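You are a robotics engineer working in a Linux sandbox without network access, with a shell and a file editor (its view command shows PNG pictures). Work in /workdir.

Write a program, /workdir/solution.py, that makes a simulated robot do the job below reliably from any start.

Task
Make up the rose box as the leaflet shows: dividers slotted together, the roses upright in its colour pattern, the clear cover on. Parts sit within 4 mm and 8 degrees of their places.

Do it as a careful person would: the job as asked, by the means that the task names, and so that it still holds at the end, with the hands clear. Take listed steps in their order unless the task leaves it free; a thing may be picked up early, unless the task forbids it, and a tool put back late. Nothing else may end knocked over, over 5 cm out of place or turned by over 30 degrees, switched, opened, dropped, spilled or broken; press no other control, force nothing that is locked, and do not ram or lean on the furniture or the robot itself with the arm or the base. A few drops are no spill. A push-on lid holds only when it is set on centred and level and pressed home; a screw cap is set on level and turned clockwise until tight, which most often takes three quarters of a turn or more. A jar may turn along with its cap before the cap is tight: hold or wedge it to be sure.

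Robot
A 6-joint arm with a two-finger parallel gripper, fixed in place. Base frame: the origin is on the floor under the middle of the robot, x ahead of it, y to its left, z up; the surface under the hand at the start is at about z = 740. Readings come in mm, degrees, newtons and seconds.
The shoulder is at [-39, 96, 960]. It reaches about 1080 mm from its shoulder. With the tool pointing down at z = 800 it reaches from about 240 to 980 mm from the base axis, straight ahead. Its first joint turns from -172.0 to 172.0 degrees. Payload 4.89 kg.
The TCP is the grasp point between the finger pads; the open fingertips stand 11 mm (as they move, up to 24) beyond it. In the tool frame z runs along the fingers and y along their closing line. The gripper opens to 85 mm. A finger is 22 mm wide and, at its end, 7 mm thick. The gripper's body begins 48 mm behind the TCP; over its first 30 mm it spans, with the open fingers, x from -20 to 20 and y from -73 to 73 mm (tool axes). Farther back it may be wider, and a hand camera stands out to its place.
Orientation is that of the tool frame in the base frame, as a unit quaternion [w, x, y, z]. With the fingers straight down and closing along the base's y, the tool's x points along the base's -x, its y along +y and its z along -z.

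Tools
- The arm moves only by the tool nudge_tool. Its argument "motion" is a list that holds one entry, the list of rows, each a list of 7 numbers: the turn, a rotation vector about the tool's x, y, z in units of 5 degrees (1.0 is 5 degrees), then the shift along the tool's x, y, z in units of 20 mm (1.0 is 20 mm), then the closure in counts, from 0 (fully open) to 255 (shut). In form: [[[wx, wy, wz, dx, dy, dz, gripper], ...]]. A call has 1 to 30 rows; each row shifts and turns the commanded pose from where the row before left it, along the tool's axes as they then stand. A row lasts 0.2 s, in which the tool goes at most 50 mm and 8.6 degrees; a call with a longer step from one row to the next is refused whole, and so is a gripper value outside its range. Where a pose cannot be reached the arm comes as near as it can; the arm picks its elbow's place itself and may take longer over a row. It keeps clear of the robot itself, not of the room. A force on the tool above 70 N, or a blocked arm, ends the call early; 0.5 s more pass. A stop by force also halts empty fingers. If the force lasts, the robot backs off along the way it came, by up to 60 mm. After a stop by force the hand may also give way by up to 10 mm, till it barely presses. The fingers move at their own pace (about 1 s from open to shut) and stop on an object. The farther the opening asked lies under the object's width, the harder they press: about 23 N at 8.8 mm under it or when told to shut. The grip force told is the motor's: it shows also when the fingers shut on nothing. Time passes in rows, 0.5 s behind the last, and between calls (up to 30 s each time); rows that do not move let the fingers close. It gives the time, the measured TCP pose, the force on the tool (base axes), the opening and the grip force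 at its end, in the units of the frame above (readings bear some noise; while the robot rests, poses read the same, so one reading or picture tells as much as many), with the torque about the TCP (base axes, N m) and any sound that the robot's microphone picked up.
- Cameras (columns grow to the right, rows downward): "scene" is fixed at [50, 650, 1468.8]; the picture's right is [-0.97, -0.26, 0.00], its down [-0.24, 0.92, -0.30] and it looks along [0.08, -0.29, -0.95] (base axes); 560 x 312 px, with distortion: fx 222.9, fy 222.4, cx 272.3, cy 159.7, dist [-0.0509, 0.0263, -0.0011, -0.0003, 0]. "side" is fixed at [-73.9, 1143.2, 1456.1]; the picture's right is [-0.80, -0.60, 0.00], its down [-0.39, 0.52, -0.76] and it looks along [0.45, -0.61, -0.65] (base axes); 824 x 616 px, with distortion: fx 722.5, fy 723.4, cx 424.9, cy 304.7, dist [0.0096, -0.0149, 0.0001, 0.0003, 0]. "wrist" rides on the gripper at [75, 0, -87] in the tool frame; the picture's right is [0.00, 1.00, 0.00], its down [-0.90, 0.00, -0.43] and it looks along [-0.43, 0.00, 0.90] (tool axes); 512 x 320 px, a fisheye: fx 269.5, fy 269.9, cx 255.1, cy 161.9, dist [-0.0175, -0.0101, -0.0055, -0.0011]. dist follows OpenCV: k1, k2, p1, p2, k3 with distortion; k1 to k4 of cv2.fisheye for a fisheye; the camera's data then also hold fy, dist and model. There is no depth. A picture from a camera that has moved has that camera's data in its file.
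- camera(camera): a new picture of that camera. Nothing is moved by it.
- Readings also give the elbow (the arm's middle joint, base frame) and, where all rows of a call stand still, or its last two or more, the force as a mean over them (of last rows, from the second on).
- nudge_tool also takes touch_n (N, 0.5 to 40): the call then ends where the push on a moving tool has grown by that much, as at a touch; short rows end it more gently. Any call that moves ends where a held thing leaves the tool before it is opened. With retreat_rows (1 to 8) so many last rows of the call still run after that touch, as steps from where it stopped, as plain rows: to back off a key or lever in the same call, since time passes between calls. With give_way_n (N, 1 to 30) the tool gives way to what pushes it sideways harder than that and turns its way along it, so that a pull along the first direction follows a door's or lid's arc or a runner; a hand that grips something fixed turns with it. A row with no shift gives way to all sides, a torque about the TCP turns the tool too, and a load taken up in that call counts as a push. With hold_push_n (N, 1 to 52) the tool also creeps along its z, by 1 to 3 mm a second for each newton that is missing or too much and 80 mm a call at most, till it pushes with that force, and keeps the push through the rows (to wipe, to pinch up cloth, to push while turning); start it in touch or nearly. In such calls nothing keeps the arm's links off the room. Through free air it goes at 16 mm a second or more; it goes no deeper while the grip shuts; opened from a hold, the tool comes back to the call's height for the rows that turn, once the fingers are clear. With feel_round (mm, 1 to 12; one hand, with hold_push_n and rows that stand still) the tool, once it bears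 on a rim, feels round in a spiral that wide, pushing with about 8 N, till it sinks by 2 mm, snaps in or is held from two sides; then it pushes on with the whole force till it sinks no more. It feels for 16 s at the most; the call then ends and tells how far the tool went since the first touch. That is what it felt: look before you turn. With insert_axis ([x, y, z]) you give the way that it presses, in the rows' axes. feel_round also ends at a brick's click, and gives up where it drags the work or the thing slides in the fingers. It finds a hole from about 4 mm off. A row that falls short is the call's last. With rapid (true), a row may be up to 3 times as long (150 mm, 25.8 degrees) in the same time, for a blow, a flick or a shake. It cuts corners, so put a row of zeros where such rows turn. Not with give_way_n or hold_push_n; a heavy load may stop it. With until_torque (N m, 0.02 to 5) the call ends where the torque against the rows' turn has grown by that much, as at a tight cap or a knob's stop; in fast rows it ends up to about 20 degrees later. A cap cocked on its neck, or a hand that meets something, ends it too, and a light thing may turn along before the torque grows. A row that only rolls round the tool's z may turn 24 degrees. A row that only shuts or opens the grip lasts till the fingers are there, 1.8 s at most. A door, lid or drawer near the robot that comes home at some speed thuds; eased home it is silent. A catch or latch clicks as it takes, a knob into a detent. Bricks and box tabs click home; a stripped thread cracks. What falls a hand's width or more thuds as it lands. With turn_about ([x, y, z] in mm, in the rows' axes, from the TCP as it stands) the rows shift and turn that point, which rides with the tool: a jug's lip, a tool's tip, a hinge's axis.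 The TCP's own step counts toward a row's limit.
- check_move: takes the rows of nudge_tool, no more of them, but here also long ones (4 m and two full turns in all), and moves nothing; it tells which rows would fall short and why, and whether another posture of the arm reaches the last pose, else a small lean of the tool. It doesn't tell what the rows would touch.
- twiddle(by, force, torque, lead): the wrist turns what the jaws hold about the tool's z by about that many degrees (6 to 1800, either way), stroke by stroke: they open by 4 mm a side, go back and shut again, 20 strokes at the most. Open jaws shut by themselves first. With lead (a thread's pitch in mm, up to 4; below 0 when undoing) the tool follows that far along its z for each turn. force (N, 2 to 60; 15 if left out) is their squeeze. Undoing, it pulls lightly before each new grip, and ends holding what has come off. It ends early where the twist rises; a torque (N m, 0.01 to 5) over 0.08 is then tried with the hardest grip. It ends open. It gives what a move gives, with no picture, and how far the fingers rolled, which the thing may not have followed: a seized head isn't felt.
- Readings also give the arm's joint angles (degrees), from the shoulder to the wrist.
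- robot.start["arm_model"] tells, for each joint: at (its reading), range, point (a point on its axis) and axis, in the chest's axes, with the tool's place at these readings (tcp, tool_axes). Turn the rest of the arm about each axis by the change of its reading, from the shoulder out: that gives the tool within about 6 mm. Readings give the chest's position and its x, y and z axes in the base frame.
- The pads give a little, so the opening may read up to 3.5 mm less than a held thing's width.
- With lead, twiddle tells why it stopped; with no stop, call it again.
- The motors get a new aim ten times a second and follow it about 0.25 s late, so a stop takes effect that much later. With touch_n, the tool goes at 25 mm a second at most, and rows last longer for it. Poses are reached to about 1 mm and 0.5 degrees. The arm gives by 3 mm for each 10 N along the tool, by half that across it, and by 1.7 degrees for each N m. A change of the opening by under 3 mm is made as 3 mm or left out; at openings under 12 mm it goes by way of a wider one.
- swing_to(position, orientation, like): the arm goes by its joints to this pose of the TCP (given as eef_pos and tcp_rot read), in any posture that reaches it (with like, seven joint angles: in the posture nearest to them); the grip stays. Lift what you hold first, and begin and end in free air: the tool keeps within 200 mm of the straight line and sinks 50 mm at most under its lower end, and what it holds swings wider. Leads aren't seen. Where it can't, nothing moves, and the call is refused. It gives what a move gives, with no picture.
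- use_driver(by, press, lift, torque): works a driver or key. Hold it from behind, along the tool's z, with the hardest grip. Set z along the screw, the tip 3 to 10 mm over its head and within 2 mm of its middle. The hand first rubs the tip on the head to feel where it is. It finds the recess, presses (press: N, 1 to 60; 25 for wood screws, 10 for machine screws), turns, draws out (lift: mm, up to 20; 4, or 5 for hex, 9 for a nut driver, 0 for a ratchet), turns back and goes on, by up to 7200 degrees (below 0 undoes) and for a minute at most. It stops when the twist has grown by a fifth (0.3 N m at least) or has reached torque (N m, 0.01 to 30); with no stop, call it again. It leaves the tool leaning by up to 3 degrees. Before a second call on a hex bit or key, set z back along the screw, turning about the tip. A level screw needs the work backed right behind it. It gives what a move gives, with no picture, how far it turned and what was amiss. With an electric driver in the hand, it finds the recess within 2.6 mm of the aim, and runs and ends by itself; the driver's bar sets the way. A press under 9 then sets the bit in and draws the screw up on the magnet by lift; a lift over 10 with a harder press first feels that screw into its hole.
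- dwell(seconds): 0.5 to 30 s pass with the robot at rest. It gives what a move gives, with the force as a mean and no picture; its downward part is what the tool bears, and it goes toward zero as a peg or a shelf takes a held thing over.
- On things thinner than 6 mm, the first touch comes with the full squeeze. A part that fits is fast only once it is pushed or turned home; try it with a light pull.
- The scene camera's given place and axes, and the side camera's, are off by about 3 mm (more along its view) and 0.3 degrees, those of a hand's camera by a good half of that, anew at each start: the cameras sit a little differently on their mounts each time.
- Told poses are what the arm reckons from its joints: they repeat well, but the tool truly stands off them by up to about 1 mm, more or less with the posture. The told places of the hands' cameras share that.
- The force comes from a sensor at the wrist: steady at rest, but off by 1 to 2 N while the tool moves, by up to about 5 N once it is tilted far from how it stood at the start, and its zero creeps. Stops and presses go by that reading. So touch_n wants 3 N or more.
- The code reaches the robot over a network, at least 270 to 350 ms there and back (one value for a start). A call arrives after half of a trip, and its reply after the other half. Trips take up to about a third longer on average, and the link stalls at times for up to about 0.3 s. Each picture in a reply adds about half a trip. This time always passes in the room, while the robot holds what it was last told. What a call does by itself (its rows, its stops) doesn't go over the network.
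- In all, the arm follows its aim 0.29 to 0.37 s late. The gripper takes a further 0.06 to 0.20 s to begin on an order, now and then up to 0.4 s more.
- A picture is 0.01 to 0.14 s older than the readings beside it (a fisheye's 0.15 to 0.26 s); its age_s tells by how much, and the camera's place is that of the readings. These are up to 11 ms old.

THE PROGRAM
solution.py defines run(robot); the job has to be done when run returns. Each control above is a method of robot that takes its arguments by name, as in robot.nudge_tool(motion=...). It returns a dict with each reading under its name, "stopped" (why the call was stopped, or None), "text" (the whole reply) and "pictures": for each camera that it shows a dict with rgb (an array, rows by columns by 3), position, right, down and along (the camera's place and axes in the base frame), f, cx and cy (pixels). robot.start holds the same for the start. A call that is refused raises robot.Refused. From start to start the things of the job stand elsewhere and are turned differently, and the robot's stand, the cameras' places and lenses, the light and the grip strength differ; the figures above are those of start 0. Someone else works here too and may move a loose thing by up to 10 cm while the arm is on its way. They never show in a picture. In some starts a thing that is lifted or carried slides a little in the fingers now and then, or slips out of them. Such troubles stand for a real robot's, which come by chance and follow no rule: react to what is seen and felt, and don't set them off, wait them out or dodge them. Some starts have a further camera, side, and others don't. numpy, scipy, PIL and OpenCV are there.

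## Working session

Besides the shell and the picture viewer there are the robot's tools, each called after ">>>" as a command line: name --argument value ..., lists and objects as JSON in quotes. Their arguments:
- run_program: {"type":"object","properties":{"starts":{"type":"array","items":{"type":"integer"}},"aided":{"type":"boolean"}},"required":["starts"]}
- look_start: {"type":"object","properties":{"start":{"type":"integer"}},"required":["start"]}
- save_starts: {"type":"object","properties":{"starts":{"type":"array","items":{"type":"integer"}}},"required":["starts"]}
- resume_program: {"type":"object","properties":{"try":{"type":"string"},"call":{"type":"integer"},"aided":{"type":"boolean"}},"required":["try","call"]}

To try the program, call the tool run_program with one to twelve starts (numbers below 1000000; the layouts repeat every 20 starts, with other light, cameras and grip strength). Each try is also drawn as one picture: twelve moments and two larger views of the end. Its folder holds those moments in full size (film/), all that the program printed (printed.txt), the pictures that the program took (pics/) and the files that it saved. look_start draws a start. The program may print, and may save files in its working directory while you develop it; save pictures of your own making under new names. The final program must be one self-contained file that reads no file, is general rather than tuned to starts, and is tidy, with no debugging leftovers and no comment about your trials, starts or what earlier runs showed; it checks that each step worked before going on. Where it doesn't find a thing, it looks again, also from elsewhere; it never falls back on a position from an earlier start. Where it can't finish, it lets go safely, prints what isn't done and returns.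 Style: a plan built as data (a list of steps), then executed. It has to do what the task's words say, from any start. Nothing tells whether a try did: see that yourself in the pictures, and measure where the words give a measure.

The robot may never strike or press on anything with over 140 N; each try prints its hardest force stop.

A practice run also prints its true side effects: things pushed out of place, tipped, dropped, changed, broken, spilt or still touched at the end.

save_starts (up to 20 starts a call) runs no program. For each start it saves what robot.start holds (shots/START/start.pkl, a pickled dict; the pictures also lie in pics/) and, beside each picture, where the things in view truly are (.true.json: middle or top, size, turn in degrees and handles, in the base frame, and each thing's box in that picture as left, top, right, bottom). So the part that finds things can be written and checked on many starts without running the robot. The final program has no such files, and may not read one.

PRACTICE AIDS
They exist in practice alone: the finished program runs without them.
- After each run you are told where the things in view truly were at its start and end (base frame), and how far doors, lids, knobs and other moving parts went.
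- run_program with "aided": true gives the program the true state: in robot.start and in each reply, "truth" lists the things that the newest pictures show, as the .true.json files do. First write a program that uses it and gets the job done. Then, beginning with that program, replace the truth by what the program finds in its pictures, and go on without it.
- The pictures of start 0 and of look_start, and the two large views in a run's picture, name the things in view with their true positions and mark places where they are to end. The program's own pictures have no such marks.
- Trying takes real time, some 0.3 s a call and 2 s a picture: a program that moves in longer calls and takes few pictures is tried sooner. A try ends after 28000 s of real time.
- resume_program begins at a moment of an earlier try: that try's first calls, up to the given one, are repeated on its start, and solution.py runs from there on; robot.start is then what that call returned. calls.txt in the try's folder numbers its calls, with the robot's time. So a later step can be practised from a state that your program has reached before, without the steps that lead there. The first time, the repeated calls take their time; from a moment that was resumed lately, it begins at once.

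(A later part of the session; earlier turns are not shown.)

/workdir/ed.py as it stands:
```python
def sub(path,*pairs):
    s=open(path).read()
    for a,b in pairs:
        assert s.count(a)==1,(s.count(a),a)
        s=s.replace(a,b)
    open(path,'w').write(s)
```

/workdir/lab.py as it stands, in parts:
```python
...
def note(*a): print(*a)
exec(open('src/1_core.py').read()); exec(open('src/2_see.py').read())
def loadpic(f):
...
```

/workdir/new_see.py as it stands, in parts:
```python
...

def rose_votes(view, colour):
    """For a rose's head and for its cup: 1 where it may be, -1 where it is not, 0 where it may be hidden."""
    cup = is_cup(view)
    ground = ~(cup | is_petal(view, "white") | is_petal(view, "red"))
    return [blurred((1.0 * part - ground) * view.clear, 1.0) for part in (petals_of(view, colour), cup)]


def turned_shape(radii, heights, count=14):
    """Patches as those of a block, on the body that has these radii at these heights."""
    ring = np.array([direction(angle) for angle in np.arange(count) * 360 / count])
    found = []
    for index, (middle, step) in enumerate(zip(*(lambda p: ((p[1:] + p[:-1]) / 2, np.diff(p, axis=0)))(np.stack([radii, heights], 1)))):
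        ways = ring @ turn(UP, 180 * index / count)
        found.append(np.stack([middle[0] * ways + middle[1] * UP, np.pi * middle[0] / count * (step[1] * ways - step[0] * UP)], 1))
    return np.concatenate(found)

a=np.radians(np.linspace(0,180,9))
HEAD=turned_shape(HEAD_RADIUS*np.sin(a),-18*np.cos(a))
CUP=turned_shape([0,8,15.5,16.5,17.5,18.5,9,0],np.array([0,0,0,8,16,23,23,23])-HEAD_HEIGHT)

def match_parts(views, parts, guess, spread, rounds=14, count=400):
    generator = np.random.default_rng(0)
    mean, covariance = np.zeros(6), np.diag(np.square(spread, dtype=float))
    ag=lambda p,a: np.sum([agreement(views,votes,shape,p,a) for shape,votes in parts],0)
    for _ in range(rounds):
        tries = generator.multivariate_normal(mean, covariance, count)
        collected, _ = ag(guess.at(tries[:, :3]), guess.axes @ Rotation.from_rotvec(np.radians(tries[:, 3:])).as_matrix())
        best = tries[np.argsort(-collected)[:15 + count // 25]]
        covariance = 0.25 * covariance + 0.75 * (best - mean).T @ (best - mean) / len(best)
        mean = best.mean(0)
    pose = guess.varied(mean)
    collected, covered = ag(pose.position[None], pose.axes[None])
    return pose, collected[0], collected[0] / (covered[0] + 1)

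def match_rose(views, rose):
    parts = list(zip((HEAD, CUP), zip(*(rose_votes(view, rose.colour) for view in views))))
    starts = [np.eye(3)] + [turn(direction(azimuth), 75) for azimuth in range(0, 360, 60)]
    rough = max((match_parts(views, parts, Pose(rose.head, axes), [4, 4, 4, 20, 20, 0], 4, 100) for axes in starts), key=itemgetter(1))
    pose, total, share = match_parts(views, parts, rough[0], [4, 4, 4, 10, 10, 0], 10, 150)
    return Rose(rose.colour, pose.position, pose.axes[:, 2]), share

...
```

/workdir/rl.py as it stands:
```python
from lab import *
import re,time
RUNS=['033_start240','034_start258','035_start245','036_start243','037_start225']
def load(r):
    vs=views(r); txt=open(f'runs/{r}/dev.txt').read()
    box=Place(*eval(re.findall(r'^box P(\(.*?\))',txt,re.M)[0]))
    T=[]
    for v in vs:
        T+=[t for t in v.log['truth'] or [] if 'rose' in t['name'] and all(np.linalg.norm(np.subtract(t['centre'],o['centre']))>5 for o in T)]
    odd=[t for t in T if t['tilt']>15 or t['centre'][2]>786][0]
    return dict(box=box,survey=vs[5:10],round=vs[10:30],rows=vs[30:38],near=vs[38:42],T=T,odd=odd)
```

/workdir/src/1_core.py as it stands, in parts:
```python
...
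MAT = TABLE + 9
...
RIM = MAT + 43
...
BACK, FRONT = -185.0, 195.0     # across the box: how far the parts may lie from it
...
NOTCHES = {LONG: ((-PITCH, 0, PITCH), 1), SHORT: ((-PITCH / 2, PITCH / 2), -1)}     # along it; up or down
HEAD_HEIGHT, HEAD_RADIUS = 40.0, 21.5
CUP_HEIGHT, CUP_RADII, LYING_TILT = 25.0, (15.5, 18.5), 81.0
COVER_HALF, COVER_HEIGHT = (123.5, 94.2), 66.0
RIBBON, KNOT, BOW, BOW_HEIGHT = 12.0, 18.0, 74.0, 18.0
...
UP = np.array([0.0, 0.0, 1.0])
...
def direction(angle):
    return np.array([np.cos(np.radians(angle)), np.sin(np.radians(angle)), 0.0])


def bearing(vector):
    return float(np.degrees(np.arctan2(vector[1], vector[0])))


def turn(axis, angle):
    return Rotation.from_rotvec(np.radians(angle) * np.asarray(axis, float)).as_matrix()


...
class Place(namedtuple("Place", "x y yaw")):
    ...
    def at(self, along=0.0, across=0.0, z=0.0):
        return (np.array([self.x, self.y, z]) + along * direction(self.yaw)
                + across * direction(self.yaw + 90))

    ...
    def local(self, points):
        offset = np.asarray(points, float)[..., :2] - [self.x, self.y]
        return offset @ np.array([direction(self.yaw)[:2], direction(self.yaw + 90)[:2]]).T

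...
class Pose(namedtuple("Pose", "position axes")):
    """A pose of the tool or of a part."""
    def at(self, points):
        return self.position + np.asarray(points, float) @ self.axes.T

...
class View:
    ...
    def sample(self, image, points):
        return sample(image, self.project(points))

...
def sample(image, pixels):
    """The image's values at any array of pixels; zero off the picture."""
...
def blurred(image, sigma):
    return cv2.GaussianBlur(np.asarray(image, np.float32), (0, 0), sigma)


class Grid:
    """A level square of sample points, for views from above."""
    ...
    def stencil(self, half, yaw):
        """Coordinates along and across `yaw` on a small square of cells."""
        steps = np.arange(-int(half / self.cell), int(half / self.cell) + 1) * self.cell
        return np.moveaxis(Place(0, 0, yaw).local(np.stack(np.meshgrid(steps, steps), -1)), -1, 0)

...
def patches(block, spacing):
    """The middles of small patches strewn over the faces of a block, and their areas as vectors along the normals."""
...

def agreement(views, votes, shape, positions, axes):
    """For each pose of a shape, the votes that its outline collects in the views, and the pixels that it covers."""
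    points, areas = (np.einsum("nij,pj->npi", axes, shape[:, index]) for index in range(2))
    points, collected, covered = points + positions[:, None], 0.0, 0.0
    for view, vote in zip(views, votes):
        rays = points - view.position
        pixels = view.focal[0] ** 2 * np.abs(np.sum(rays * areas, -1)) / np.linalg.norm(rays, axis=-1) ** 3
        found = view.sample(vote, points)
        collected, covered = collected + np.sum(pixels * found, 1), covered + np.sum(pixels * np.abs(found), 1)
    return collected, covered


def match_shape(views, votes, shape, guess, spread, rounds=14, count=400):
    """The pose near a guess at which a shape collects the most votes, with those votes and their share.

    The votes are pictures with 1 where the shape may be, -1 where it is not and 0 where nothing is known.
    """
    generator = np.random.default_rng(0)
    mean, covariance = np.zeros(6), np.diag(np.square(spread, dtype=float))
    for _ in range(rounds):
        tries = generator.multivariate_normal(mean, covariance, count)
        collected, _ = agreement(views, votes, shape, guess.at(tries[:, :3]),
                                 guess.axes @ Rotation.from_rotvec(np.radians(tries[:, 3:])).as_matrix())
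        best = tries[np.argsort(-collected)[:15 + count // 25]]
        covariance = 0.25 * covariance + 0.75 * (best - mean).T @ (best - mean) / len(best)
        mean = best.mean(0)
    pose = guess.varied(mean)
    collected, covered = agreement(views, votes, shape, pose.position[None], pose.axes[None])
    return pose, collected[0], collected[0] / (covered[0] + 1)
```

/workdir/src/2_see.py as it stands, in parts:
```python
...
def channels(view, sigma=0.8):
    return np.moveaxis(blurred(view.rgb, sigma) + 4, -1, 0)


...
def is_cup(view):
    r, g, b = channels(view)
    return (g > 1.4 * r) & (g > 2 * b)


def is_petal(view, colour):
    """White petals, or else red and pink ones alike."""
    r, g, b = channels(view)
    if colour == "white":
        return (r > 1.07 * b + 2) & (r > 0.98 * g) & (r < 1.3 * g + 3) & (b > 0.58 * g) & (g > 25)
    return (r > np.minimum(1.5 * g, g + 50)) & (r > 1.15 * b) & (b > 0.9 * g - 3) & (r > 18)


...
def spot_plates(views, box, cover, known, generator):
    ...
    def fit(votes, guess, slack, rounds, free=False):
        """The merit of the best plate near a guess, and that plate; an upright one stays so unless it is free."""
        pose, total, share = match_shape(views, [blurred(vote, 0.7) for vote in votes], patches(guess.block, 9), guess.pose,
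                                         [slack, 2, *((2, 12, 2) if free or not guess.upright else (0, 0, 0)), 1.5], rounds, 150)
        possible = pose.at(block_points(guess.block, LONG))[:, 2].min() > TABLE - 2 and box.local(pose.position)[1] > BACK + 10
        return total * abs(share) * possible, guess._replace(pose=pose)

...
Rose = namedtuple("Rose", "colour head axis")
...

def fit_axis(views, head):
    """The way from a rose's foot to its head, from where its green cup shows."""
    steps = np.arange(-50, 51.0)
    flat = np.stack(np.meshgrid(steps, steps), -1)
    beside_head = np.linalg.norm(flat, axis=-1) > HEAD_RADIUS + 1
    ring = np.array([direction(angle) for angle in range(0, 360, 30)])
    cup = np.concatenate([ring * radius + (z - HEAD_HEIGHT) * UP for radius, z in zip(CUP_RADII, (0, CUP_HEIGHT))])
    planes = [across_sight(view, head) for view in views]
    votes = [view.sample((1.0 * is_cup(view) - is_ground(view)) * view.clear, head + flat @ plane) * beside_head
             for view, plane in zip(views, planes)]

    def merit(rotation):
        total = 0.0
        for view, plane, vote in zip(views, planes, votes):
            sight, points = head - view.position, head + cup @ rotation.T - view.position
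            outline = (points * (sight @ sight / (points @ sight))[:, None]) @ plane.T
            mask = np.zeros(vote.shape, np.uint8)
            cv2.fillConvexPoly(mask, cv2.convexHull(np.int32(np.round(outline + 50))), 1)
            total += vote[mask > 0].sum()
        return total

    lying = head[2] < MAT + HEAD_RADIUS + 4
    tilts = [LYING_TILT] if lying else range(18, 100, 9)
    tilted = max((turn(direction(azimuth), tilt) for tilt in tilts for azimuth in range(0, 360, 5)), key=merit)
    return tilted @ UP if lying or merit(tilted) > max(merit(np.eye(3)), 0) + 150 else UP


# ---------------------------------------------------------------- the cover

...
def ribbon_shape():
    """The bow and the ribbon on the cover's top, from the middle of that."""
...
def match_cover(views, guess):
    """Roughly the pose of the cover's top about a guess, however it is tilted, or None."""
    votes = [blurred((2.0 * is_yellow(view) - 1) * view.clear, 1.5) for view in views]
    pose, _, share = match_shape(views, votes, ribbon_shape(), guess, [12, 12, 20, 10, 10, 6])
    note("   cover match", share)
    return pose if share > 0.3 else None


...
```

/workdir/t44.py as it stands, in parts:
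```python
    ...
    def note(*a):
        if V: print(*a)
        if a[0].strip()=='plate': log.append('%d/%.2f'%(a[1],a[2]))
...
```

View /workdir/o.png

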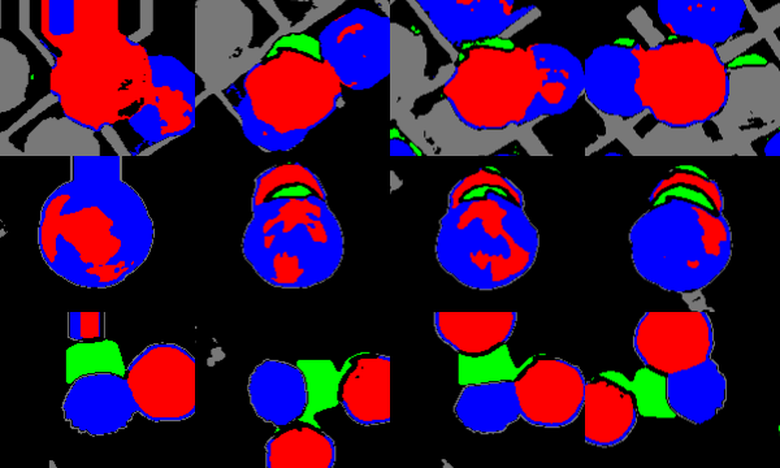

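```bash
cd /workdir && cp -r src src_v31 && python3 - <<'E'
from ed import sub
import re
# ---- core: shapes of several parts
sub('src/1_core.py',
('''def agreement(views, votes, shape, positions, axes):
    """For each pose of a shape, the votes that its outline collects in the views, and the pixels that it covers."""
''','''def turned_patches(radii, heights, count=14):
    """The like for a round body about the z axis that has the given radii at the given heights."""
    profile, found = np.stack([radii, heights], 1), []
    for index, (low, high) in enumerate(zip(profile, profile[1:])):
        ways = np.array([direction(360 * (step + index / 2) / count) for step in range(count)])
        (radius, height), (outward, upward) = (low + high) / 2, high - low
        found.append(np.stack([radius * ways + height * UP, np.pi * radius / count * (upward * ways - outward * UP)], 1))
    return np.concatenate(found)


def agreement(views, shape, votes, positions, axes):
    """For each pose of a shape, the votes that its outline collects in the views, and the pixels that it covers."""
'''),
('''def match_shape(views, votes, shape, guess, spread, rounds=14, count=400):
    """The pose near a guess at which a shape collects the most votes, with those votes and their share.

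    The votes are pictures with 1 where the shape may be, -1 where it is not and 0 where nothing is known.
    """
''','''def match_shape(views, parts, guess, spread, rounds=14, count=400):
    """The pose near a guess at which a thing collects the most votes, with those votes and their share.

    Each of its parts is a shape and its votes: for each view a picture with 1 where the part
    may be, -1 where it is not and 0 where nothing is known.
    """
    def tally(positions, axes):
        return np.sum([agreement(views, shape, votes, positions, axes) for shape, votes in parts], 0)

'''),
('''        collected, _ = agreement(views, votes, shape, guess.at(tries[:, :3]),
                                 guess.axes @ Rotation.from_rotvec(np.radians(tries[:, 3:])).as_matrix())
''','''        collected, _ = tally(guess.at(tries[:, :3]), guess.axes @ Rotation.from_rotvec(np.radians(tries[:, 3:])).as_matrix())
'''),
('agreement(views, votes, shape, pose.position[None], pose.axes[None])','tally(pose.position[None], pose.axes[None])'),
('''HEAD_HEIGHT, HEAD_RADIUS = 40.0, 21.5
CUP_HEIGHT, CUP_RADII, LYING_TILT = 25.0, (15.5, 18.5), 81.0
''','''ROSE_HEIGHT, HEAD_HEIGHT, HEAD_RADIUS = 56.0, 40.0, 21.5
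CUP_HEIGHT, CUP_RADII, LYING_TILT = 23.0, (15.5, 18.5), 81.0
'''))
s=open('src/2_see.py').read()
a=s.index('def fit_axis(views, head):'); b=s.index('# ---------------------------------------------------------------- the cover')
s=s[:a]+'''def rose_votes(view, colour):
    """The votes of a picture for the head of a rose of this colour, and those for its cup."""
    r, g, b = channels(view, 1.5) - 4
    cup, white, tinted = is_cup(view), is_petal(view, "white"), is_petal(view, "red")
    head = white if colour == "white" else tinted & ((g + b < 0.2 * r + 2) == (colour == "red"))
    against = np.where(white | tinted, 0.3, 1.0) * ~(head | cup)
    return [blurred((part - against) * view.clear, 1.0) for part in (head, cup)]


@cache
def rose_shapes():
    """The head and the cup, from the middle of the head."""
    angles, (foot, brim) = np.linspace(0, np.pi, 9), CUP_RADII
    return (turned_patches(HEAD_RADIUS * np.sin(angles), 1 - 19 * np.cos(angles)),
            turned_patches([0, foot / 2, *np.linspace(foot, brim, 4), brim / 2, 0],
                           CUP_HEIGHT * np.clip(np.arange(-2, 6) / 3, 0, 1) - HEAD_HEIGHT))


def match_rose(views, guess):
    """The rose about a guess, however it is tilted, or None."""
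    parts = list(zip(rose_shapes(), zip(*(rose_votes(view, guess.colour) for view in views))))
    starts = [np.eye(3)] + [turn(direction(azimuth), 75) for azimuth in range(0, 360, 60)]
    rough = max((match_shape(views, parts, Pose(guess.head, axes), [4, 4, 4, 20, 20, 0], 4, 100) for axes in starts),
                key=itemgetter(1))
    pose, _, share = match_shape(views, parts, rough[0], [4, 4, 4, 10, 10, 0], 10, 150)
    note("   rose match", pose.position, np.degrees(np.arccos(pose.axes[2, 2])), bearing(pose.axes[:, 2]), share)
    return Rose(guess.colour, pose.position, pose.axes[:, 2]) if share > 0.6 else None


def spot_heads(views, centre):
    """The roses whose heads show in several views at one point, at whatever height."""
    grid, heights, found = Grid(centre, 330, 3.0), np.arange(MAT + HEAD_RADIUS, RIM + 65, 5), []
    disc = np.float32(np.hypot(*grid.stencil(18, 0)) < 18)
    colours = ("white", "pink", "red")
    shares, counts = np.zeros((len(heights), *grid.xy.shape[:2], 3)), np.zeros((len(heights), *grid.xy.shape[:2], 1))
    for view in views:
        votes = np.dstack([view.clear, *(rose_votes(view, colour)[0] for colour in colours)])
        off = np.linalg.norm(grid.xy - view.position[:2], axis=-1, keepdims=True)
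        for level, z in enumerate(heights):
            means = cv2.filter2D(view.sample(votes, grid.at(z)), -1, disc / disc.sum())
            shown = (means[..., :1] > 0.9) & (off < 1.1 * (view.position[2] - z))
            shares[level] += means[..., 1:] * shown
            counts[level] += shown
    shares /= np.maximum(counts, 2.5)
    while shares.max() > 0.75:
        level, row, column, colour = np.unravel_index(shares.argmax(), shares.shape)
        found.append(Rose(colours[colour], grid.at(heights[level])[row, column], UP))
        shares[:, np.linalg.norm(grid.xy - grid.xy[row, column], axis=-1) < 32, colour] = 0
    return found


'''+s[b:]
open('src/2_see.py','w').write(s)
sub('src/2_see.py',
('''match_shape(views, [blurred(vote, 0.7) for vote in votes], patches(guess.block, 9), guess.pose,''','''match_shape(views, [(patches(guess.block, 9), [blurred(vote, 0.7) for vote in votes])], guess.pose,'''),
('match_shape(views, votes, ribbon_shape(), guess,','match_shape(views, [(ribbon_shape(), votes)], guess,'))
E
cat > t54.py <<'E'
from rl import *
for r in RUNS:
    d=load(r); o=d['odd']; R=match_rose(d['near'],Rose(o['name'].split()[0],np.array(o['centre'])+[5,-5,6.],UP)); print(r,R.head-12*R.axis-o['centre'],o['tilt'])
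    t=time.time(); H=[h for h in spot_heads(d['rows']+d['survey'],d['box'].at(130,40)) if BACK<d['box'].local(h.head)[1]<FRONT]; out=[]
    for h in H:
        T=min(d['T'],key=lambda t:np.linalg.norm(np.add(t['centre'],[0,0,12])-h.head)); e=h.head-T['centre']
        out.append('%s%d%s'%(h.colour[0],h.head[2],'*odd' if T is o and np.hypot(*e[:2])<20 else '' if np.hypot(*e[:2])<5 and T['name'][0]==h.colour[0] else '!(%d,%d)'%tuple(d['box'].local(h.head))))
    print('   %.0fs'%(time.time()-t),len(H),*out)
E
python3 t54.py
```

```text
   rose match [375.72 433.88 831.11] 7.2518314202177265 133.56688307550021 0.9031303855207106
033_start240 [-1.24  0.78  3.2 ] 6
   3s 12 p795 p795 p795 p800 p800 r825*odd r790!(193,96) r790 r790 w790 w795 p795!(40,70)
   rose match [433.06 625.59 845.17] 2.5649424951026933 -149.22055926515137 0.9375406743833574
034_start258 [ 0.52 -1.14  0.18] 0
   3s 11 p795 p795 w800 p795 p845*odd w795 p800 p795 r790 r790 r790!(-50,162)
   rose match [ 627.69 -369.66  768.73] 93.93871129722844 -26.26833458555366 0.9102633819225625
035_start245 [-3.04  1.64  0.56] 81
   3s 13 p795 w795 w800 p795 p795 p795 p790 r790 r790 r790 r790!(-50,164) p775*odd p855!(-46,17)
   rose match [443.24 570.96 771.6 ] 83.1141333476674 -23.271094657083694 0.9115870899115747
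036_start243 [-2.71  0.67  1.17] 81
   3s 11 p790 p790 p790 w800 p790 p795 r790 p790 r790!(186,166) r790 r790
   rose match [ 608.79 -447.18  799.61] 62.486401905749695 -89.41957992163793 0.9343639436168557
037_start225 [-0.32  2.46  1.07] 70
   3s 12 p790 p790 p790 p790 p790 w790 p795 r790!(-49,166) r790 w800*odd r790 r790
```

```bash
cd /workdir && wc -l src/*.py && cat src/3_job.py
```

```text
   614 src/1_core.py
   482 src/2_see.py
   891 src/3_job.py
    24 src/4_exp.py
    37 src/8_inject.py
    37 src/9_dev.py
  2085 total


# ---------------------------------------------------------------- the job

DIVIDER_BITE, DIVIDER_LEAD = 15.0, 80.0     # the grip's depth, and its distance from the near end
ROSE_OPEN, ROSE_GRIP = 52.0, 40.0           # paper roses bear only a light squeeze
ROSE_OPENINGS = (41.0, ROSE_OPEN)
# How far the fingertips pass the middle of a rose's head, at taking and at placing.
ROSE_BITES = ((5, 5), (4, 1), (1, 4), (1, 1), (1.5, -1.5), (0, 0))
NUDGES = (0, 0.9, -0.9, 1.8, -1.8, 0.4, -0.4, 2.7, -2.7)    # sideways tries at a slot

Held = namedtuple("Held", "origin opening check")


def rose_obstacle(head):
    return Obstacle(Place(*head[:2], 0), (0, 0), HEAD_RADIUS + 1, head[2] + 17)


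def level_obstacle(z):
    return Obstacle(Place(0, 0, 0), (1e4, 1e4), 0, z)


def rose_pose(head, axes, bite):
    """The pose that has a rose's head between the pads, `bite` short of the fingertips."""
    return Pose(head - axes[:, 2] * (tip_length(ROSE_GRIP) - bite), axes)


def divider_pose(place, length, top, lean=0.0):
    """The pose that has an upright divider between the pads."""
    axes = attitude(place.yaw, lean)
    tip = place.at(DIVIDER_LEAD - length / 2, 0, top - DIVIDER_BITE)
    return Pose(tip - axes[:, 2] * tip_length(DIVIDER_THICKNESS), axes)


class Job:
    """What is known of the work place, and the things that can be done there."""

    def __init__(self, robot):
        self.robot, self.arm = robot, Arm(robot, self.holds)
        self.mount, self.tint, self.generator = np.zeros(6), 1.0, np.random.default_rng(0)
        self.bench = self.box = self.cover = None
        self.views, self.dividers, self.roses, self.stale = [], [], [], True
        self.filled = set()             # the cells that have their rose
        self.held = None                # the part in the hand
        self.rack_grasp = None          # the pose in which the latest divider was picked up
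        self.cover_spot = None          # where the cover stood before it was lifted
        self.stood = []                 # fallen dividers that are seen to stand again
        self.vain = None                # the way of righting a divider that was last tried in vain
        self.firmer = False             # whether the latest rose stayed behind when it was lifted

    # ---- looking

    def look(self):
        picture = self.robot.camera(camera="wrist")["pictures"]["wrist"]
        return View(picture, self.mount, self.arm.pose, self.arm.width, self.tint)

    def look_from(self, pose, z=TRAVEL):
        if not self.held:
            self.arm.opening = WIDEST
        self.arm.travel(self.arm.within_reach(pose), z)
        return self.look()

    def look_down_on(self, point, z):
        """A view from straight above a point; for a far one the hand turns aside and slants outward."""
        outward = self.arm.outward(point)
        poses = [camera_pose(np.array([*point[:2], z]), outward + by) for by in (0, 60, 100, 140)]
        slanted = [poses[-1].turned(direction(outward - 90), slant, poses[-1].at(CAMERA)) for slant in (10, 20, 30)]
        return self.look_from(self.arm.first_in_reach(poses + slanted), z)

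    def box_candidates(self):
        """Points at which the box may be, from ever further looks."""
        arm = self.arm
        if self.box:
            yield self.box.at()[:2]
        else:
            yield from spot_box([View(picture) for picture in self.robot.start["pictures"].values()], arm.base)[:3]
        ahead = arm.outward(arm.pose.position)
        for by in (0, 50, -50, 100, -100):
            heading = np.clip(ahead + by, -130, 130)
            view = self.look_from(Pose(arm.base * [1, 1, 0] + 480 * direction(heading) + (SURVEY + 50) * UP,
                                       attitude(heading, 10)), SURVEY)
            scene = View(self.robot.camera(camera="scene")["pictures"]["scene"])
            yield from spot_box([view, scene], arm.base)[:2]

    def search_for_box(self):
        for point in self.box_candidates():
            pose = camera_pose(np.array([*point, SURVEY]), self.arm.outward(point))
            view = self.look_from(pose.moved(-110 * direction(pose.heading)), SURVEY)
            fit = fit_mount([view], search_box(view, point))
            if fit:
                return fit[0].facing(self.box.yaw if self.box else self.arm.easier(fit[0], fit[0].yaw + 90) + 90)
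        raise Setback("the box isn't to be seen")

    def find_box(self):
        """Find the box, and use its rim to learn how the hand's camera sits on its mount."""
        box = self.search_for_box()
        views = [self.look_from(Pose(box.at(z=z), attitude(box.yaw - 90 + by)), z)
                 for by, z in ((-90, 900), (0, 900), (90, 900), (0, 850))]
        fit = fit_mount(views, box)
        if not fit:
            raise Setback("the box's rim doesn't show in all views")
        (self.box, self.mount), self.tint = fit, measure_tint(views)
        self.bench = self.box
        note("box", self.box, "mount", self.mount)

    def measure_box(self, viewpoint, z):
        """Measure the box anew from the pose `viewpoint()`, and give that view."""
        for _ in range(4):
            view = self.look_from(viewpoint(), z)
            box = fit_box(view, self.box)
            note("  box", box)
            if box:
                self.box, shift = box, apart(box, self.box)
                if shift < 3:
                    return view
            elif self.held:
                break
            else:
                self.box = self.search_for_box()
        raise Setback("the box isn't where it was")

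    def look_into_box(self, along=0.0, across=50.0):
        return self.measure_box(lambda: camera_pose(self.box.at(0.7 * along, across + 30, TRAVEL), self.box.yaw - 90),
                                TRAVEL - 20)

    def in_box(self, point, margin=0.0):
        return bool(np.all(np.abs(self.box.local(point)) < np.add(RIM_HALF, margin)))

    def on_bench(self, point):
        """Whether a point lies before the leaflet, which stands behind the box."""
        return self.bench.local(point)[1] > BACK

    def loose_dividers(self, view):
        return [blob for blob in spot_dividers(view) if self.on_bench(blob.place) and not self.in_box(blob.place, 20)
                and not (self.cover and np.all(np.abs(self.cover.local(blob.place)) < np.add(COVER_HALF, 10)))]

    def survey(self, wide=False):
        """Look over the work place along the box's long axis and note where the parts are."""
        if self.views:
            self.look_into_box()
        spots = [(along, 80) for along in (-330, -150, 30, 210, 390)]
        if wide:
            spots += [(570, 80), *((along, -50) for along in (540, 380, 220, 60, -100, -260, -420)), (-510, 80),
                      *((along, 190) for along in (-330, -150, 30, 210, 390))]
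        self.views, self.dividers, self.roses, self.stale = [], [], [], False
        for spot in spots:
            point = self.bench.at(*spot, SURVEY)
            heading = self.arm.easier(point, self.bench.yaw)
            self.views.append(self.look_from(Pose(point + 15 * direction(heading), attitude(heading)), SURVEY))
        seen = [(apart(rose.head, view.position), rose) for view in self.views for rose in spot_roses(view)
                if self.on_bench(rose.head)]
        for _, rose in sorted(seen, key=lambda entry: entry[0]):
            if all(apart(rose.head, other.head) > 32 for other in self.roses):
                self.roses.append(rose)
        self.cover = search_cover(self.views, self.box, 650)
        blobs = [blob for view in self.views for blob in self.loose_dividers(view)]
        for blob in sorted(blobs, key=lambda blob: 2 * blob.width - blob.length):
            if all(apart(blob.place, other) > 70 for other in self.dividers):
                self.dividers.append(blob.place)
        note("survey", self.dividers, self.cover, len(self.roses), [(r.colour[0], r.head[:2].round()) for r in self.roses])

    def searching(self, find):
        """The result of `find()`, with a new and then a wider survey as long as it gives none."""
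        for wide in (False, True) if self.stale else (None, False, True):
            if wide is not None:
                self.survey(wide)
            found = find()
            if found:
                return found
        raise Setback("the part isn't to be seen")

    def obstacles(self, but=None, divided=True):
        """All that stands on the table, but for the rose whose head is at `but`."""
        a, b = RIM_HALF
        things = []
        if divided:
            things += [Obstacle(self.box, RIM_HALF, 0, FLOOR)]
            things += [Obstacle(self.slot(*slot), (slot[0] / 2, 0), DIVIDER_THICKNESS, FLOOR + DIVIDER_HEIGHT)
                       for _, *slot in DIVIDERS]
        things += [Obstacle(self.bench.shifted(0, LEAFLET - LEAFLET_SLOPE * height - 50), (180, 50), 0, TABLE + height)
                   for height in (20, 45, 70, 110)]
        things += [Obstacle(self.box.shifted(side * a, 0), (0, b), WALL + 2.5, RIM) for side in (-1, 1)]
        things += [Obstacle(self.box.shifted(0, side * b), (a, 0), WALL + 2.5, RIM) for side in (-1, 1)]
        heads = [rose.head for rose in self.roses] + [self.box.at(*cell, FLOOR + HEAD_HEIGHT) for cell in self.filled]
        things += [rose_obstacle(head) for head in heads if but is None or apart(head, but) > 28]
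        if self.cover:
            things += [Obstacle(self.cover, COVER_HALF, 2, MAT + COVER_HEIGHT)]
        return things

    def free_place(self, length, obstacles):
        """A bare stretch of the mat, well away from everything, at which the arm moves freely."""
        grid = Grid(self.box, 600, 5.0)
        points = grid.at(MAT)
        bare = np.max([view.sample(is_mat(view) * view.clear, points) for view in self.views], 0) > 0.5
        room = grid.cell * cv2.distanceTransform(cv2.morphologyEx(np.uint8(bare), cv2.MORPH_CLOSE, np.ones((3, 3))), cv2.DIST_L2, 3)
        room = np.minimum(2 * room, np.min([obstacle.distance(points) for obstacle in obstacles], 0))
        strain = 0.2 * np.maximum(np.abs(np.linalg.norm(grid.xy - self.arm.base[:2], axis=-1) - 620) - 100, 0)
        strain += np.maximum(np.abs(self.bench.local(points) - (100, 20)) - (280, 140), 0) @ (0.2, 3)
        options = []
        for yaw in self.box.yaw + np.arange(0, 180, 15):
            along, across = grid.stencil(length / 2 + 5, yaw)
            least = cv2.erode(room, np.uint8((np.abs(along) < length / 2 + 3) & (np.abs(across) < 3)))
            merit = np.minimum(least, 70) + 3 * np.minimum(least, 25) - strain
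            options.append((merit.max(), Place(*grid.xy.reshape(-1, 2)[merit.argmax()], yaw)))
        note("  free", max(options))
        return max(options)[1]

    # ---- handling

    def take(self, pose, opening, grip, check):
        """Go down to a pose from just above it and shut to `grip`; `check()` tells whether the part is held."""
        if self.arm.move(pose, 5, touch=4):
            raise Setback("the fingers met something on the way down")
        self.held = Held(pose, opening, check)
        self.arm.shut(grip)

    def holds(self):
        return bool(self.held and self.held.check())

    def check_hold(self):
        if not self.holds():
            raise Setback("the part isn't in the fingers")

    def let_go(self):
        self.arm.set_opening(self.held.opening)
        self.held = None
        self.arm.move(self.arm.within_reach(self.arm.aim.moved(40 * UP)), 14)

    def recover(self):
        """Put back what the hand still holds and get it clear."""
        arm, self.stale = self.arm, True
        for _ in range(3):
            try:
                if self.holds():
                    arm.rise(arm.aim.position[2] + 40, 10)
                    arm.travel(arm.within_reach(self.held.origin.moved(65 * UP)), COVER_TRAVEL, 25)
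                    arm.move(self.held.origin, 4, touch=5)
                if self.held:
                    self.let_go()
                return arm.rise(TRAVEL)
            except Setback:
                continue

    # ---- the dividers

    def measure_divider(self, near, length):
        """The place of an upright divider of this length about `near`, seen along its plane, or None."""
        top = MAT + DIVIDER_HEIGHT
        for aside in (0, 40, -80, 0, 0):
            near = near.facing(self.arm.outward(near))
            view = self.look_from(camera_pose(near.at(-100, 0, TRAVEL + 10), near.yaw))
            blobs = self.loose_dividers(view)
            note("  blobs", blobs)
            if not blobs:
                return None
            fitting = [blob.place for blob in blobs if abs(blob.length - length) < 14 and blob.width < 22]
            if not fitting:
                near = max(blobs, key=lambda blob: blob.length).place.shifted(0, aside)
                continue
            near = min(fitting, key=lambda place: apart(place, near)).facing(view.pose.heading)
            if abs(near.local(view.position)[1]) < 30 and abs(wrap(near.yaw - view.pose.heading)) < 4:
                line = fit_top_edge(view, near, top, (8 - length / 2, length / 2 - 30), 5)
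                place = line and fit_near_end(view, line, length, top, 8)
                if place and abs(place.local(view.position)[1]) < 8:
                    self.dividers = [place] + [other for other in self.dividers if apart(other, place) > 30]
                    return place
                near = place or near
        return None

    def find_divider(self, length):
        return next(filter(None, (self.measure_divider(near, length) for near in self.dividers)), None)

    def slot(self, length, along, across):
        place = self.box.shifted(along, across, 0 if length == LONG else 90)
        return place.facing(self.arm.outward(place))

    def slot_divider(self, length, along, across):
        """See to it that a divider stands in its slot, down on the floor of the box."""
        slot, top = partial(self.slot, length, along, across), FLOOR + DIVIDER_HEIGHT
        if not fit_top_edge(self.look_into_box(along, across), slot(), top, (-60, 60), 4):
            self.move_divider(self.searching(lambda: self.find_divider(length)), length, slot)
        proud = self.press_home(slot(), top)
        if proud > 2.5:
            self.take_divider(divider_pose(slot(), length, top + proud))
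            self.held = self.held._replace(origin=self.rack_grasp)
        if abs(proud) > 2.5:
            raise Setback("the divider isn't down in its slot")

    def take_divider(self, grasp):
        arm = self.arm
        arm.opening = 16
        arm.travel(grasp.moved(30 * UP), TRAVEL - 20)
        self.take(grasp, 16, 0, lambda: 1.2 < arm.width < 5)
        self.check_hold()

    def move_divider(self, place, length, slot):
        """Take the divider at `place`, measure it in the hand and slot it in at `slot()`."""
< truncated lines 306-605 >
...re_rose(guess)
            if rose:
                return rose

    def take_rose(self, rose, pose):
        arm, in_hand = self.arm, (rose.head - pose.position) @ pose.axes

        def check():
            view = self.look()
            return heart(view, is_petal(view, rose.colour), view.pose.at(in_hand)) > 0.8

        arm.opening = ROSE_OPEN
        arm.travel(pose.moved(38 * (UP - pose.axes[2, 1] * pose.axes[:, 1])), TRAVEL - 25)
        self.take(pose, ROSE_OPEN - 2, ROSE_GRIP - 2 * self.firmer, check)
        self.roses = [other for other in self.roses if apart(other.head, rose.head) > 28]
        self.firmer = True
        arm.move(arm.within_reach(arm.aim.moved(45 * UP)), 15)
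        self.check_hold()
        self.firmer = False

    def put_rose(self, colour, pose, head):
        """Set the held rose down, which the given pose brings with its head to `head`."""
        arm = self.arm
        arm.travel(pose.moved(62 * UP), TRAVEL - 20)
        self.check_hold()
        arm.move(pose.moved(12 * UP), 5, touch=3.5) or arm.move(pose.moved(-0.5 * UP), 3, touch=3.5)
        note("  put", arm.pose.position - pose.position, arm.width)
        if arm.pose.position[2] > pose.position[2] + 14:
            raise Setback("the rose met something on the way down")
        self.let_go()
        self.roses.append(Rose(colour, head, UP))

    def stand_up(self, rose):
        """Stand a fallen rose on a free spot; one that is hard to get at is first laid down there."""
        arm, azimuth = self.arm, bearing(rose.axis)
        others, tilt = self.obstacles(rose.head), np.degrees(np.arccos(rose.axis[2]))
        spot = self.free_place(0, self.obstacles()).at(z=MAT)
        ground = [level_obstacle(max(rose.head[2] - HEAD_HEIGHT, TABLE if rose.head[2] < MAT + 17 else MAT))]

        def usable(pose, obstacles):
            return (arm.reaches(pose, pose.moved(45 * UP)) and pose.axes[2, 2] < -0.6
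                    and clearances(pose, ROSE_OPENINGS, obstacles).min() > 2)

        for bite, roll in ((8, 0), (4, 0), (4, 15), (1, 0), (1, 15), (1, 30), (-1.5, 0), (-1.5, 15)):
            grasps = [rose_pose(rose.head, turn(direction(azimuth), angle) @ attitude(azimuth + by + flip, lean), bite)
                      for angle in {roll, -roll} for by in (0, 15, -15, 30, -30, 50, -50) for flip in (180, 0)
                      for lean in range(-45, 46, 5)]
            grasps = [pose for pose in grasps if usable(pose, others + ground)]
            if grasps:
                break
        note("  stand up", azimuth, tilt, bite, roll, len(grasps))
        for end_tilt, height in ((0, HEAD_HEIGHT), (LYING_TILT, HEAD_RADIUS + 0.5)):
            head = spot + height * UP
            spins = range(0, 360, 20) if end_tilt == 0 else [arm.outward(spot) + 180 + by - azimuth for by in (0, 30, -30)]
            ways = [(grasp, grasp.turned(direction(azimuth - 90), tilt - end_tilt, rose.head)
                     .turned(UP, spin, rose.head).moved(head - rose.head)) for grasp in grasps for spin in spins]
            ways.sort(key=lambda way: max(way[0].axes[2, 2], way[1].axes[2, 2]) + abs(way[1].axes[2, 1])
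                      + abs(arm.posture(way[1])[1]) / 2000)
            for grasp, goal in ways:
                if usable(goal, others + [level_obstacle(MAT)]):
                    self.take_rose(rose, grasp)
                    arm.rise(TRAVEL)
                    self.put_rose(rose.colour, goal, head)
                    return
        raise Setback("the fallen rose can't be got at")

    def set_rose(self, colour, along, across):
        """See to it that a rose of this colour stands in the middle of a cell."""
        cell = (along, across)
        self.filled.discard(cell)
        for _ in range(8):
            view = self.look_into_box(*cell)
            middle = self.box.at(*cell, FLOOR + HEAD_HEIGHT)
            rose = fit_in_cell(view, middle)
            note("  in cell", cell, rose and (rose.colour, self.box.local(rose.head) - cell))
            if rose and rose.colour == colour and apart(rose.head, middle) < 2.7:
                self.roses = [other for other in self.roses if apart(other.head, middle) > 28]
                return self.filled.add(cell)
            rose = (self.measure_rose(rose) or rose) if rose else self.searching(lambda: self.find_rose(colour))
            if rose.axis[2] < 0.97 or rose.colour != colour:
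                self.stand_up(rose)
            else:
                self.move_rose(rose, cell)
        raise Setback("the rose doesn't get into its place")

    def move_rose(self, rose, cell):
        def target():
            return self.box.at(*cell, FLOOR + HEAD_HEIGHT)

        rest = min((TABLE, FLOOR if self.in_box(rose.head) else MAT), key=lambda z: abs(z + HEAD_HEIGHT - rose.head[2]))
        head = np.array([*rose.head[:2], np.clip(rest + HEAD_HEIGHT, rose.head[2] - 3, rose.head[2] + 3)])
        for lean, bites in [(lean, bites) for lean in (0, 8, 16, 24, 32) for bites in ROSE_BITES]:
            source, goal = (self.rose_grip(point, lean, bite, self.obstacles(head))
                            for point, bite in zip((head, target()), bites))
            if source and goal:
                break
        else:
            raise Setback("there is no way to grip the rose")
        note("  grip", lean, bites, source.heading, goal.heading)
        self.take_rose(rose._replace(head=head), source)
        box = self.box
        view = self.look_from(goal.moved(65 * UP), TRAVEL - 20)
        seen = fit_box(view, box, walls=2)
        note("  hover", seen and (apart(seen, box), seen.yaw - box.yaw))
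        if not seen or apart(seen, box) > 1.5:
            self.check_hold()
            self.look_into_box(cell[0])
        self.put_rose(rose.colour, goal.along_with(box.pose(), self.box.pose()), target())

    # ---- the cover

    def find_cover(self):
        """The pose of the cover's top, seen from two sides, or None."""
        guess = self.cover
        if not guess:
            return None
        outward = self.arm.outward(guess)
        views = [self.look_from(camera_pose(guess.at(z=SURVEY - 20) - 70 * direction(outward + by), outward + by), SURVEY - 20)
                 for by in (90, -90)]
        self.cover = search_cover(views, guess, 270)
        rough = self.cover and match_cover(views, self.cover.pose(MAT + COVER_HEIGHT + 8))
        cover = rough and fit_cover(views, rough)
        note("cover", self.cover, cover and (cover.place, cover.position[2], np.degrees(cover.axes[:2, 2])))
        if not cover or apart(cover.position, guess) > 50:
            return None
        self.cover = cover.place
        return cover

    def cover_grasp(self, cover, across=False, lean=0, back=0.0, skew=0.0):
        """A pose at the bow, which is gripped across its width or else over its length."""
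        place = cover.place
        heading = self.arm.easier(place, place.yaw + (90 if across else 0))
        axes = attitude(heading - skew * np.sign(wrap(heading - self.arm.outward(place))), lean)
        tip = tip_length(BOW if across else KNOT)
        position = cover.position - back * direction(heading) - axes[:, 2] * (tip - 8)
        position[2] = cover.position[2] + 3.5 + tip * np.cos(np.radians(lean)) + 11 * np.sin(np.radians(lean))
        return Pose(position, axes).along_with(cover.level, cover)

    def cover_way(self, *covers):
        """The most upright way to grip the cover that the arm can keep at and above all these poses."""
        ways = sorted(((across, lean) for lean in range(0, 46, 5) for across in (False, True)),
                      key=lambda way: way[1] + 25 * way[0])
        return next((way for way in ways
                     if self.arm.reaches(*(self.cover_grasp(cover.moved(30 * UP), *way) for cover in covers))), None)

    def take_cover(self, cover, way):
        arm, width, pose = self.arm, BOW if way[0] else KNOT, self.cover_grasp(cover, *way)
        arm.opening = opening = min(width + 30, WIDEST)
        arm.travel(pose.moved(30 * UP), max(TRAVEL, cover.position[2] + 70))
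        self.take(pose, opening, 0, lambda: abs(arm.width - width) < 8)
        self.check_hold()

    def gap_to_box(self, cover):
        rim = np.array([point for band in rim_lines(self.box) for point in np.linspace(band.start, band.end, 12)])
        return Obstacle(cover, COVER_HALF, 0, 1e4).distance(rim).min()

    def uncover_box(self):
        """Take the cover off again where it has dropped onto the box."""
        if not self.cover_spot:
            return
        cover = self.searching(self.find_cover)
        if self.gap_to_box(cover.place) < 2:
            way = self.cover_way(cover, self.cover_spot)
            if not way:
                raise Setback("the cover is out of reach")
            self.take_cover(cover, way)
            goal = self.cover_grasp(self.cover_spot, *way)
            self.arm.rise(COVER_TRAVEL, 8)
            self.arm.travel(self.arm.within_reach(goal.moved(25 * UP)), COVER_TRAVEL, 25)
            self.check_hold()
            self.arm.move(goal.moved(-4 * UP), 4, touch=5)
            self.let_go()
            self.cover = self.cover_spot.place

    def put_cover_on(self):
        """Put the cover on, and see that it sits down on the box."""
        for _ in range(5):
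            cover = self.searching(self.find_cover)
            way = self.cover_way(cover, self.box.pose(RIM + COVER_HEIGHT))
            note("  way", way)
            if way:
                break
            self.draw_cover_near(cover)
        else:
            raise Setback("the cover doesn't come within reach")
        self.cover_spot = self.cover_spot or cover
        self.move_cover(cover, way)
        cover = self.searching(self.find_cover)
        if apart(cover.position, self.box) > 10 or abs(cover.position[2] - FLOOR - COVER_HEIGHT) > 3:
            raise Setback("the cover doesn't sit on the box")

    def move_cover(self, cover, way):
        """Take the cover by its bow, measure it in the hand and feel it down over the box."""
        arm, (across, lean) = self.arm, way
        self.take_cover(cover, way)
        grasp = arm.pose
        arm.move(arm.within_reach(arm.aim.moved(25 * UP)), 8)
        above = self.cover_grasp(self.box.pose(COVER_TRAVEL - 30), *way)
        back = ((16 if across else 45) + 2.2 * lean) * (lean < 30)
        view = self.look_from(above.moved(-back * direction(above.heading)), above.position[2])
        self.check_hold()
        box = fit_box(view, self.box, walls=2)
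        held = fit_cover([view], cover.along_with(grasp, view.pose))
        note("  held", box, self.box, held and held.position - cover.along_with(grasp, view.pose).position)
        if not box:
            raise Setback("the box isn't where it was")
        if not held:
            raise Setback("the cover has shifted in the hand")
        self.box = box
        seat = view.pose.along_with(held, box.facing(held.place.yaw).pose(FLOOR + COVER_HEIGHT))
        arm.move(seat.moved((held.position[2] - FLOOR - COVER_HEIGHT) * UP), 15)
        for radius, angle in [(0, 0)] + [(radius, angle) for radius in (2, 4) for angle in (0, 180, 90, 270, 45, 225, 135, 315)]:
            aside = seat.moved(radius * direction(box.yaw + angle))
            arm.move(aside.moved((RIM - FLOOR + 6) * UP), 5, touch=6)
            arm.move(aside.moved(-3 * UP), 3, touch=7)
            note("  lowered", radius, angle, arm.pose.position - seat.position, arm.force)
            if arm.pose.position[2] < seat.position[2] + 8:
                self.let_go()
                self.cover = box
                return
        raise Setback("the cover doesn't go down over the box")

    def draw_cover_near(self, cover):
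        """Take the near end of the bow of a far cover and set the cover down a little nearer."""
        arm, place = self.arm, cover.place
        ways = [(across, lean, 0 if across else 24, skew)
                for skew in (0, 8, 16, 24) for lean in (35, 45) for across in (False, True)]
        way = next((way for way in ways if arm.reaches(self.cover_grasp(cover.moved(15 * UP), *way))), None)
        note("  draw near", way)
        if not way:
            raise Setback("the cover is out of reach")
        self.take_cover(cover, way)
        outward = arm.outward(place)
        spin = np.clip(wrap(outward - arm.aim.heading), -25, 25)
        goals = [Place(*(place.at() - 70 * direction(outward + by))[:2], place.yaw + part * spin)
                 for by in (0, 20, -20, 40, -40) for part in (1, 0)]
        goal = max(goals, key=lambda goal: min(self.gap_to_box(goal), 30))
        arm.move(arm.aim.along_with(place.pose(), goal.pose(2)), 6, touch=20)
        self.let_go()
        self.cover = goal

    def withdraw(self):
        self.recover()
        self.arm.rise(SURVEY)


# ---------------------------------------------------------------- the plan

Step = namedtuple("Step", "stage name action arguments", defaults=[()])
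HALF = PITCH / 2
DIVIDERS = [("long", LONG, 0, -HALF), ("long", LONG, 0, HALF),
            ("short", SHORT, 0, 0), ("short", SHORT, -PITCH, 0), ("short", SHORT, PITCH, 0)]
ROSES = [("white", -HALF, 0), ("white", HALF, 0),
         ("pink", -HALF, -PITCH), ("pink", -3 * HALF, 0), ("pink", HALF, -PITCH),
         ("pink", -HALF, PITCH), ("pink", 3 * HALF, 0), ("pink", HALF, PITCH),
         ("red", -3 * HALF, -PITCH), ("red", -3 * HALF, PITCH), ("red", 3 * HALF, -PITCH), ("red", 3 * HALF, PITCH)]
PLAN = [
    Step("start", "find the box", Job.find_box),
    Step("start", "find the parts", Job.survey),
    Step("dividers", "stand fallen dividers up", Job.right_dividers),
    *(Step("dividers", f"slot in a {name} divider", Job.slot_divider, slot) for name, *slot in DIVIDERS),
    *(Step("roses", f"set a {rose[0]} rose", Job.set_rose, rose) for rose in ROSES),
    Step("cover", "keep the box open", Job.uncover_box),
    *(Step("cover", f"check a {rose[0]} rose", Job.set_rose, rose) for rose in ROSES),
    Step("cover", "put the cover on", Job.put_cover_on),
]
ATTEMPTS = 5


def carry_out(job, plan):
    """Work through the plan, and go over a stage again after a setback. Gives the steps that are left."""
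    index, setbacks, stages = 0, Counter(), [step.stage for step in plan]
    while index < len(plan):
        step = plan[index]
        try:
            note("STEP", step.name, step.arguments)
            step.action(job, *step.arguments)
            index += 1
        except Setback as setback:
            note("SETBACK", setback)
            print(f"{step.name}: {setback}"[:120])
            job.recover()
            setbacks[index] += 1
            if setbacks[index] == ATTEMPTS:
                break
            index = stages.index(step.stage)
    return plan[index:]


def run(robot):
    job = Job(robot)
    left = carry_out(job, PLAN)
    job.withdraw()
    if left:
        print("Not done:", "; ".join(step.name for step in left)[:100])
```

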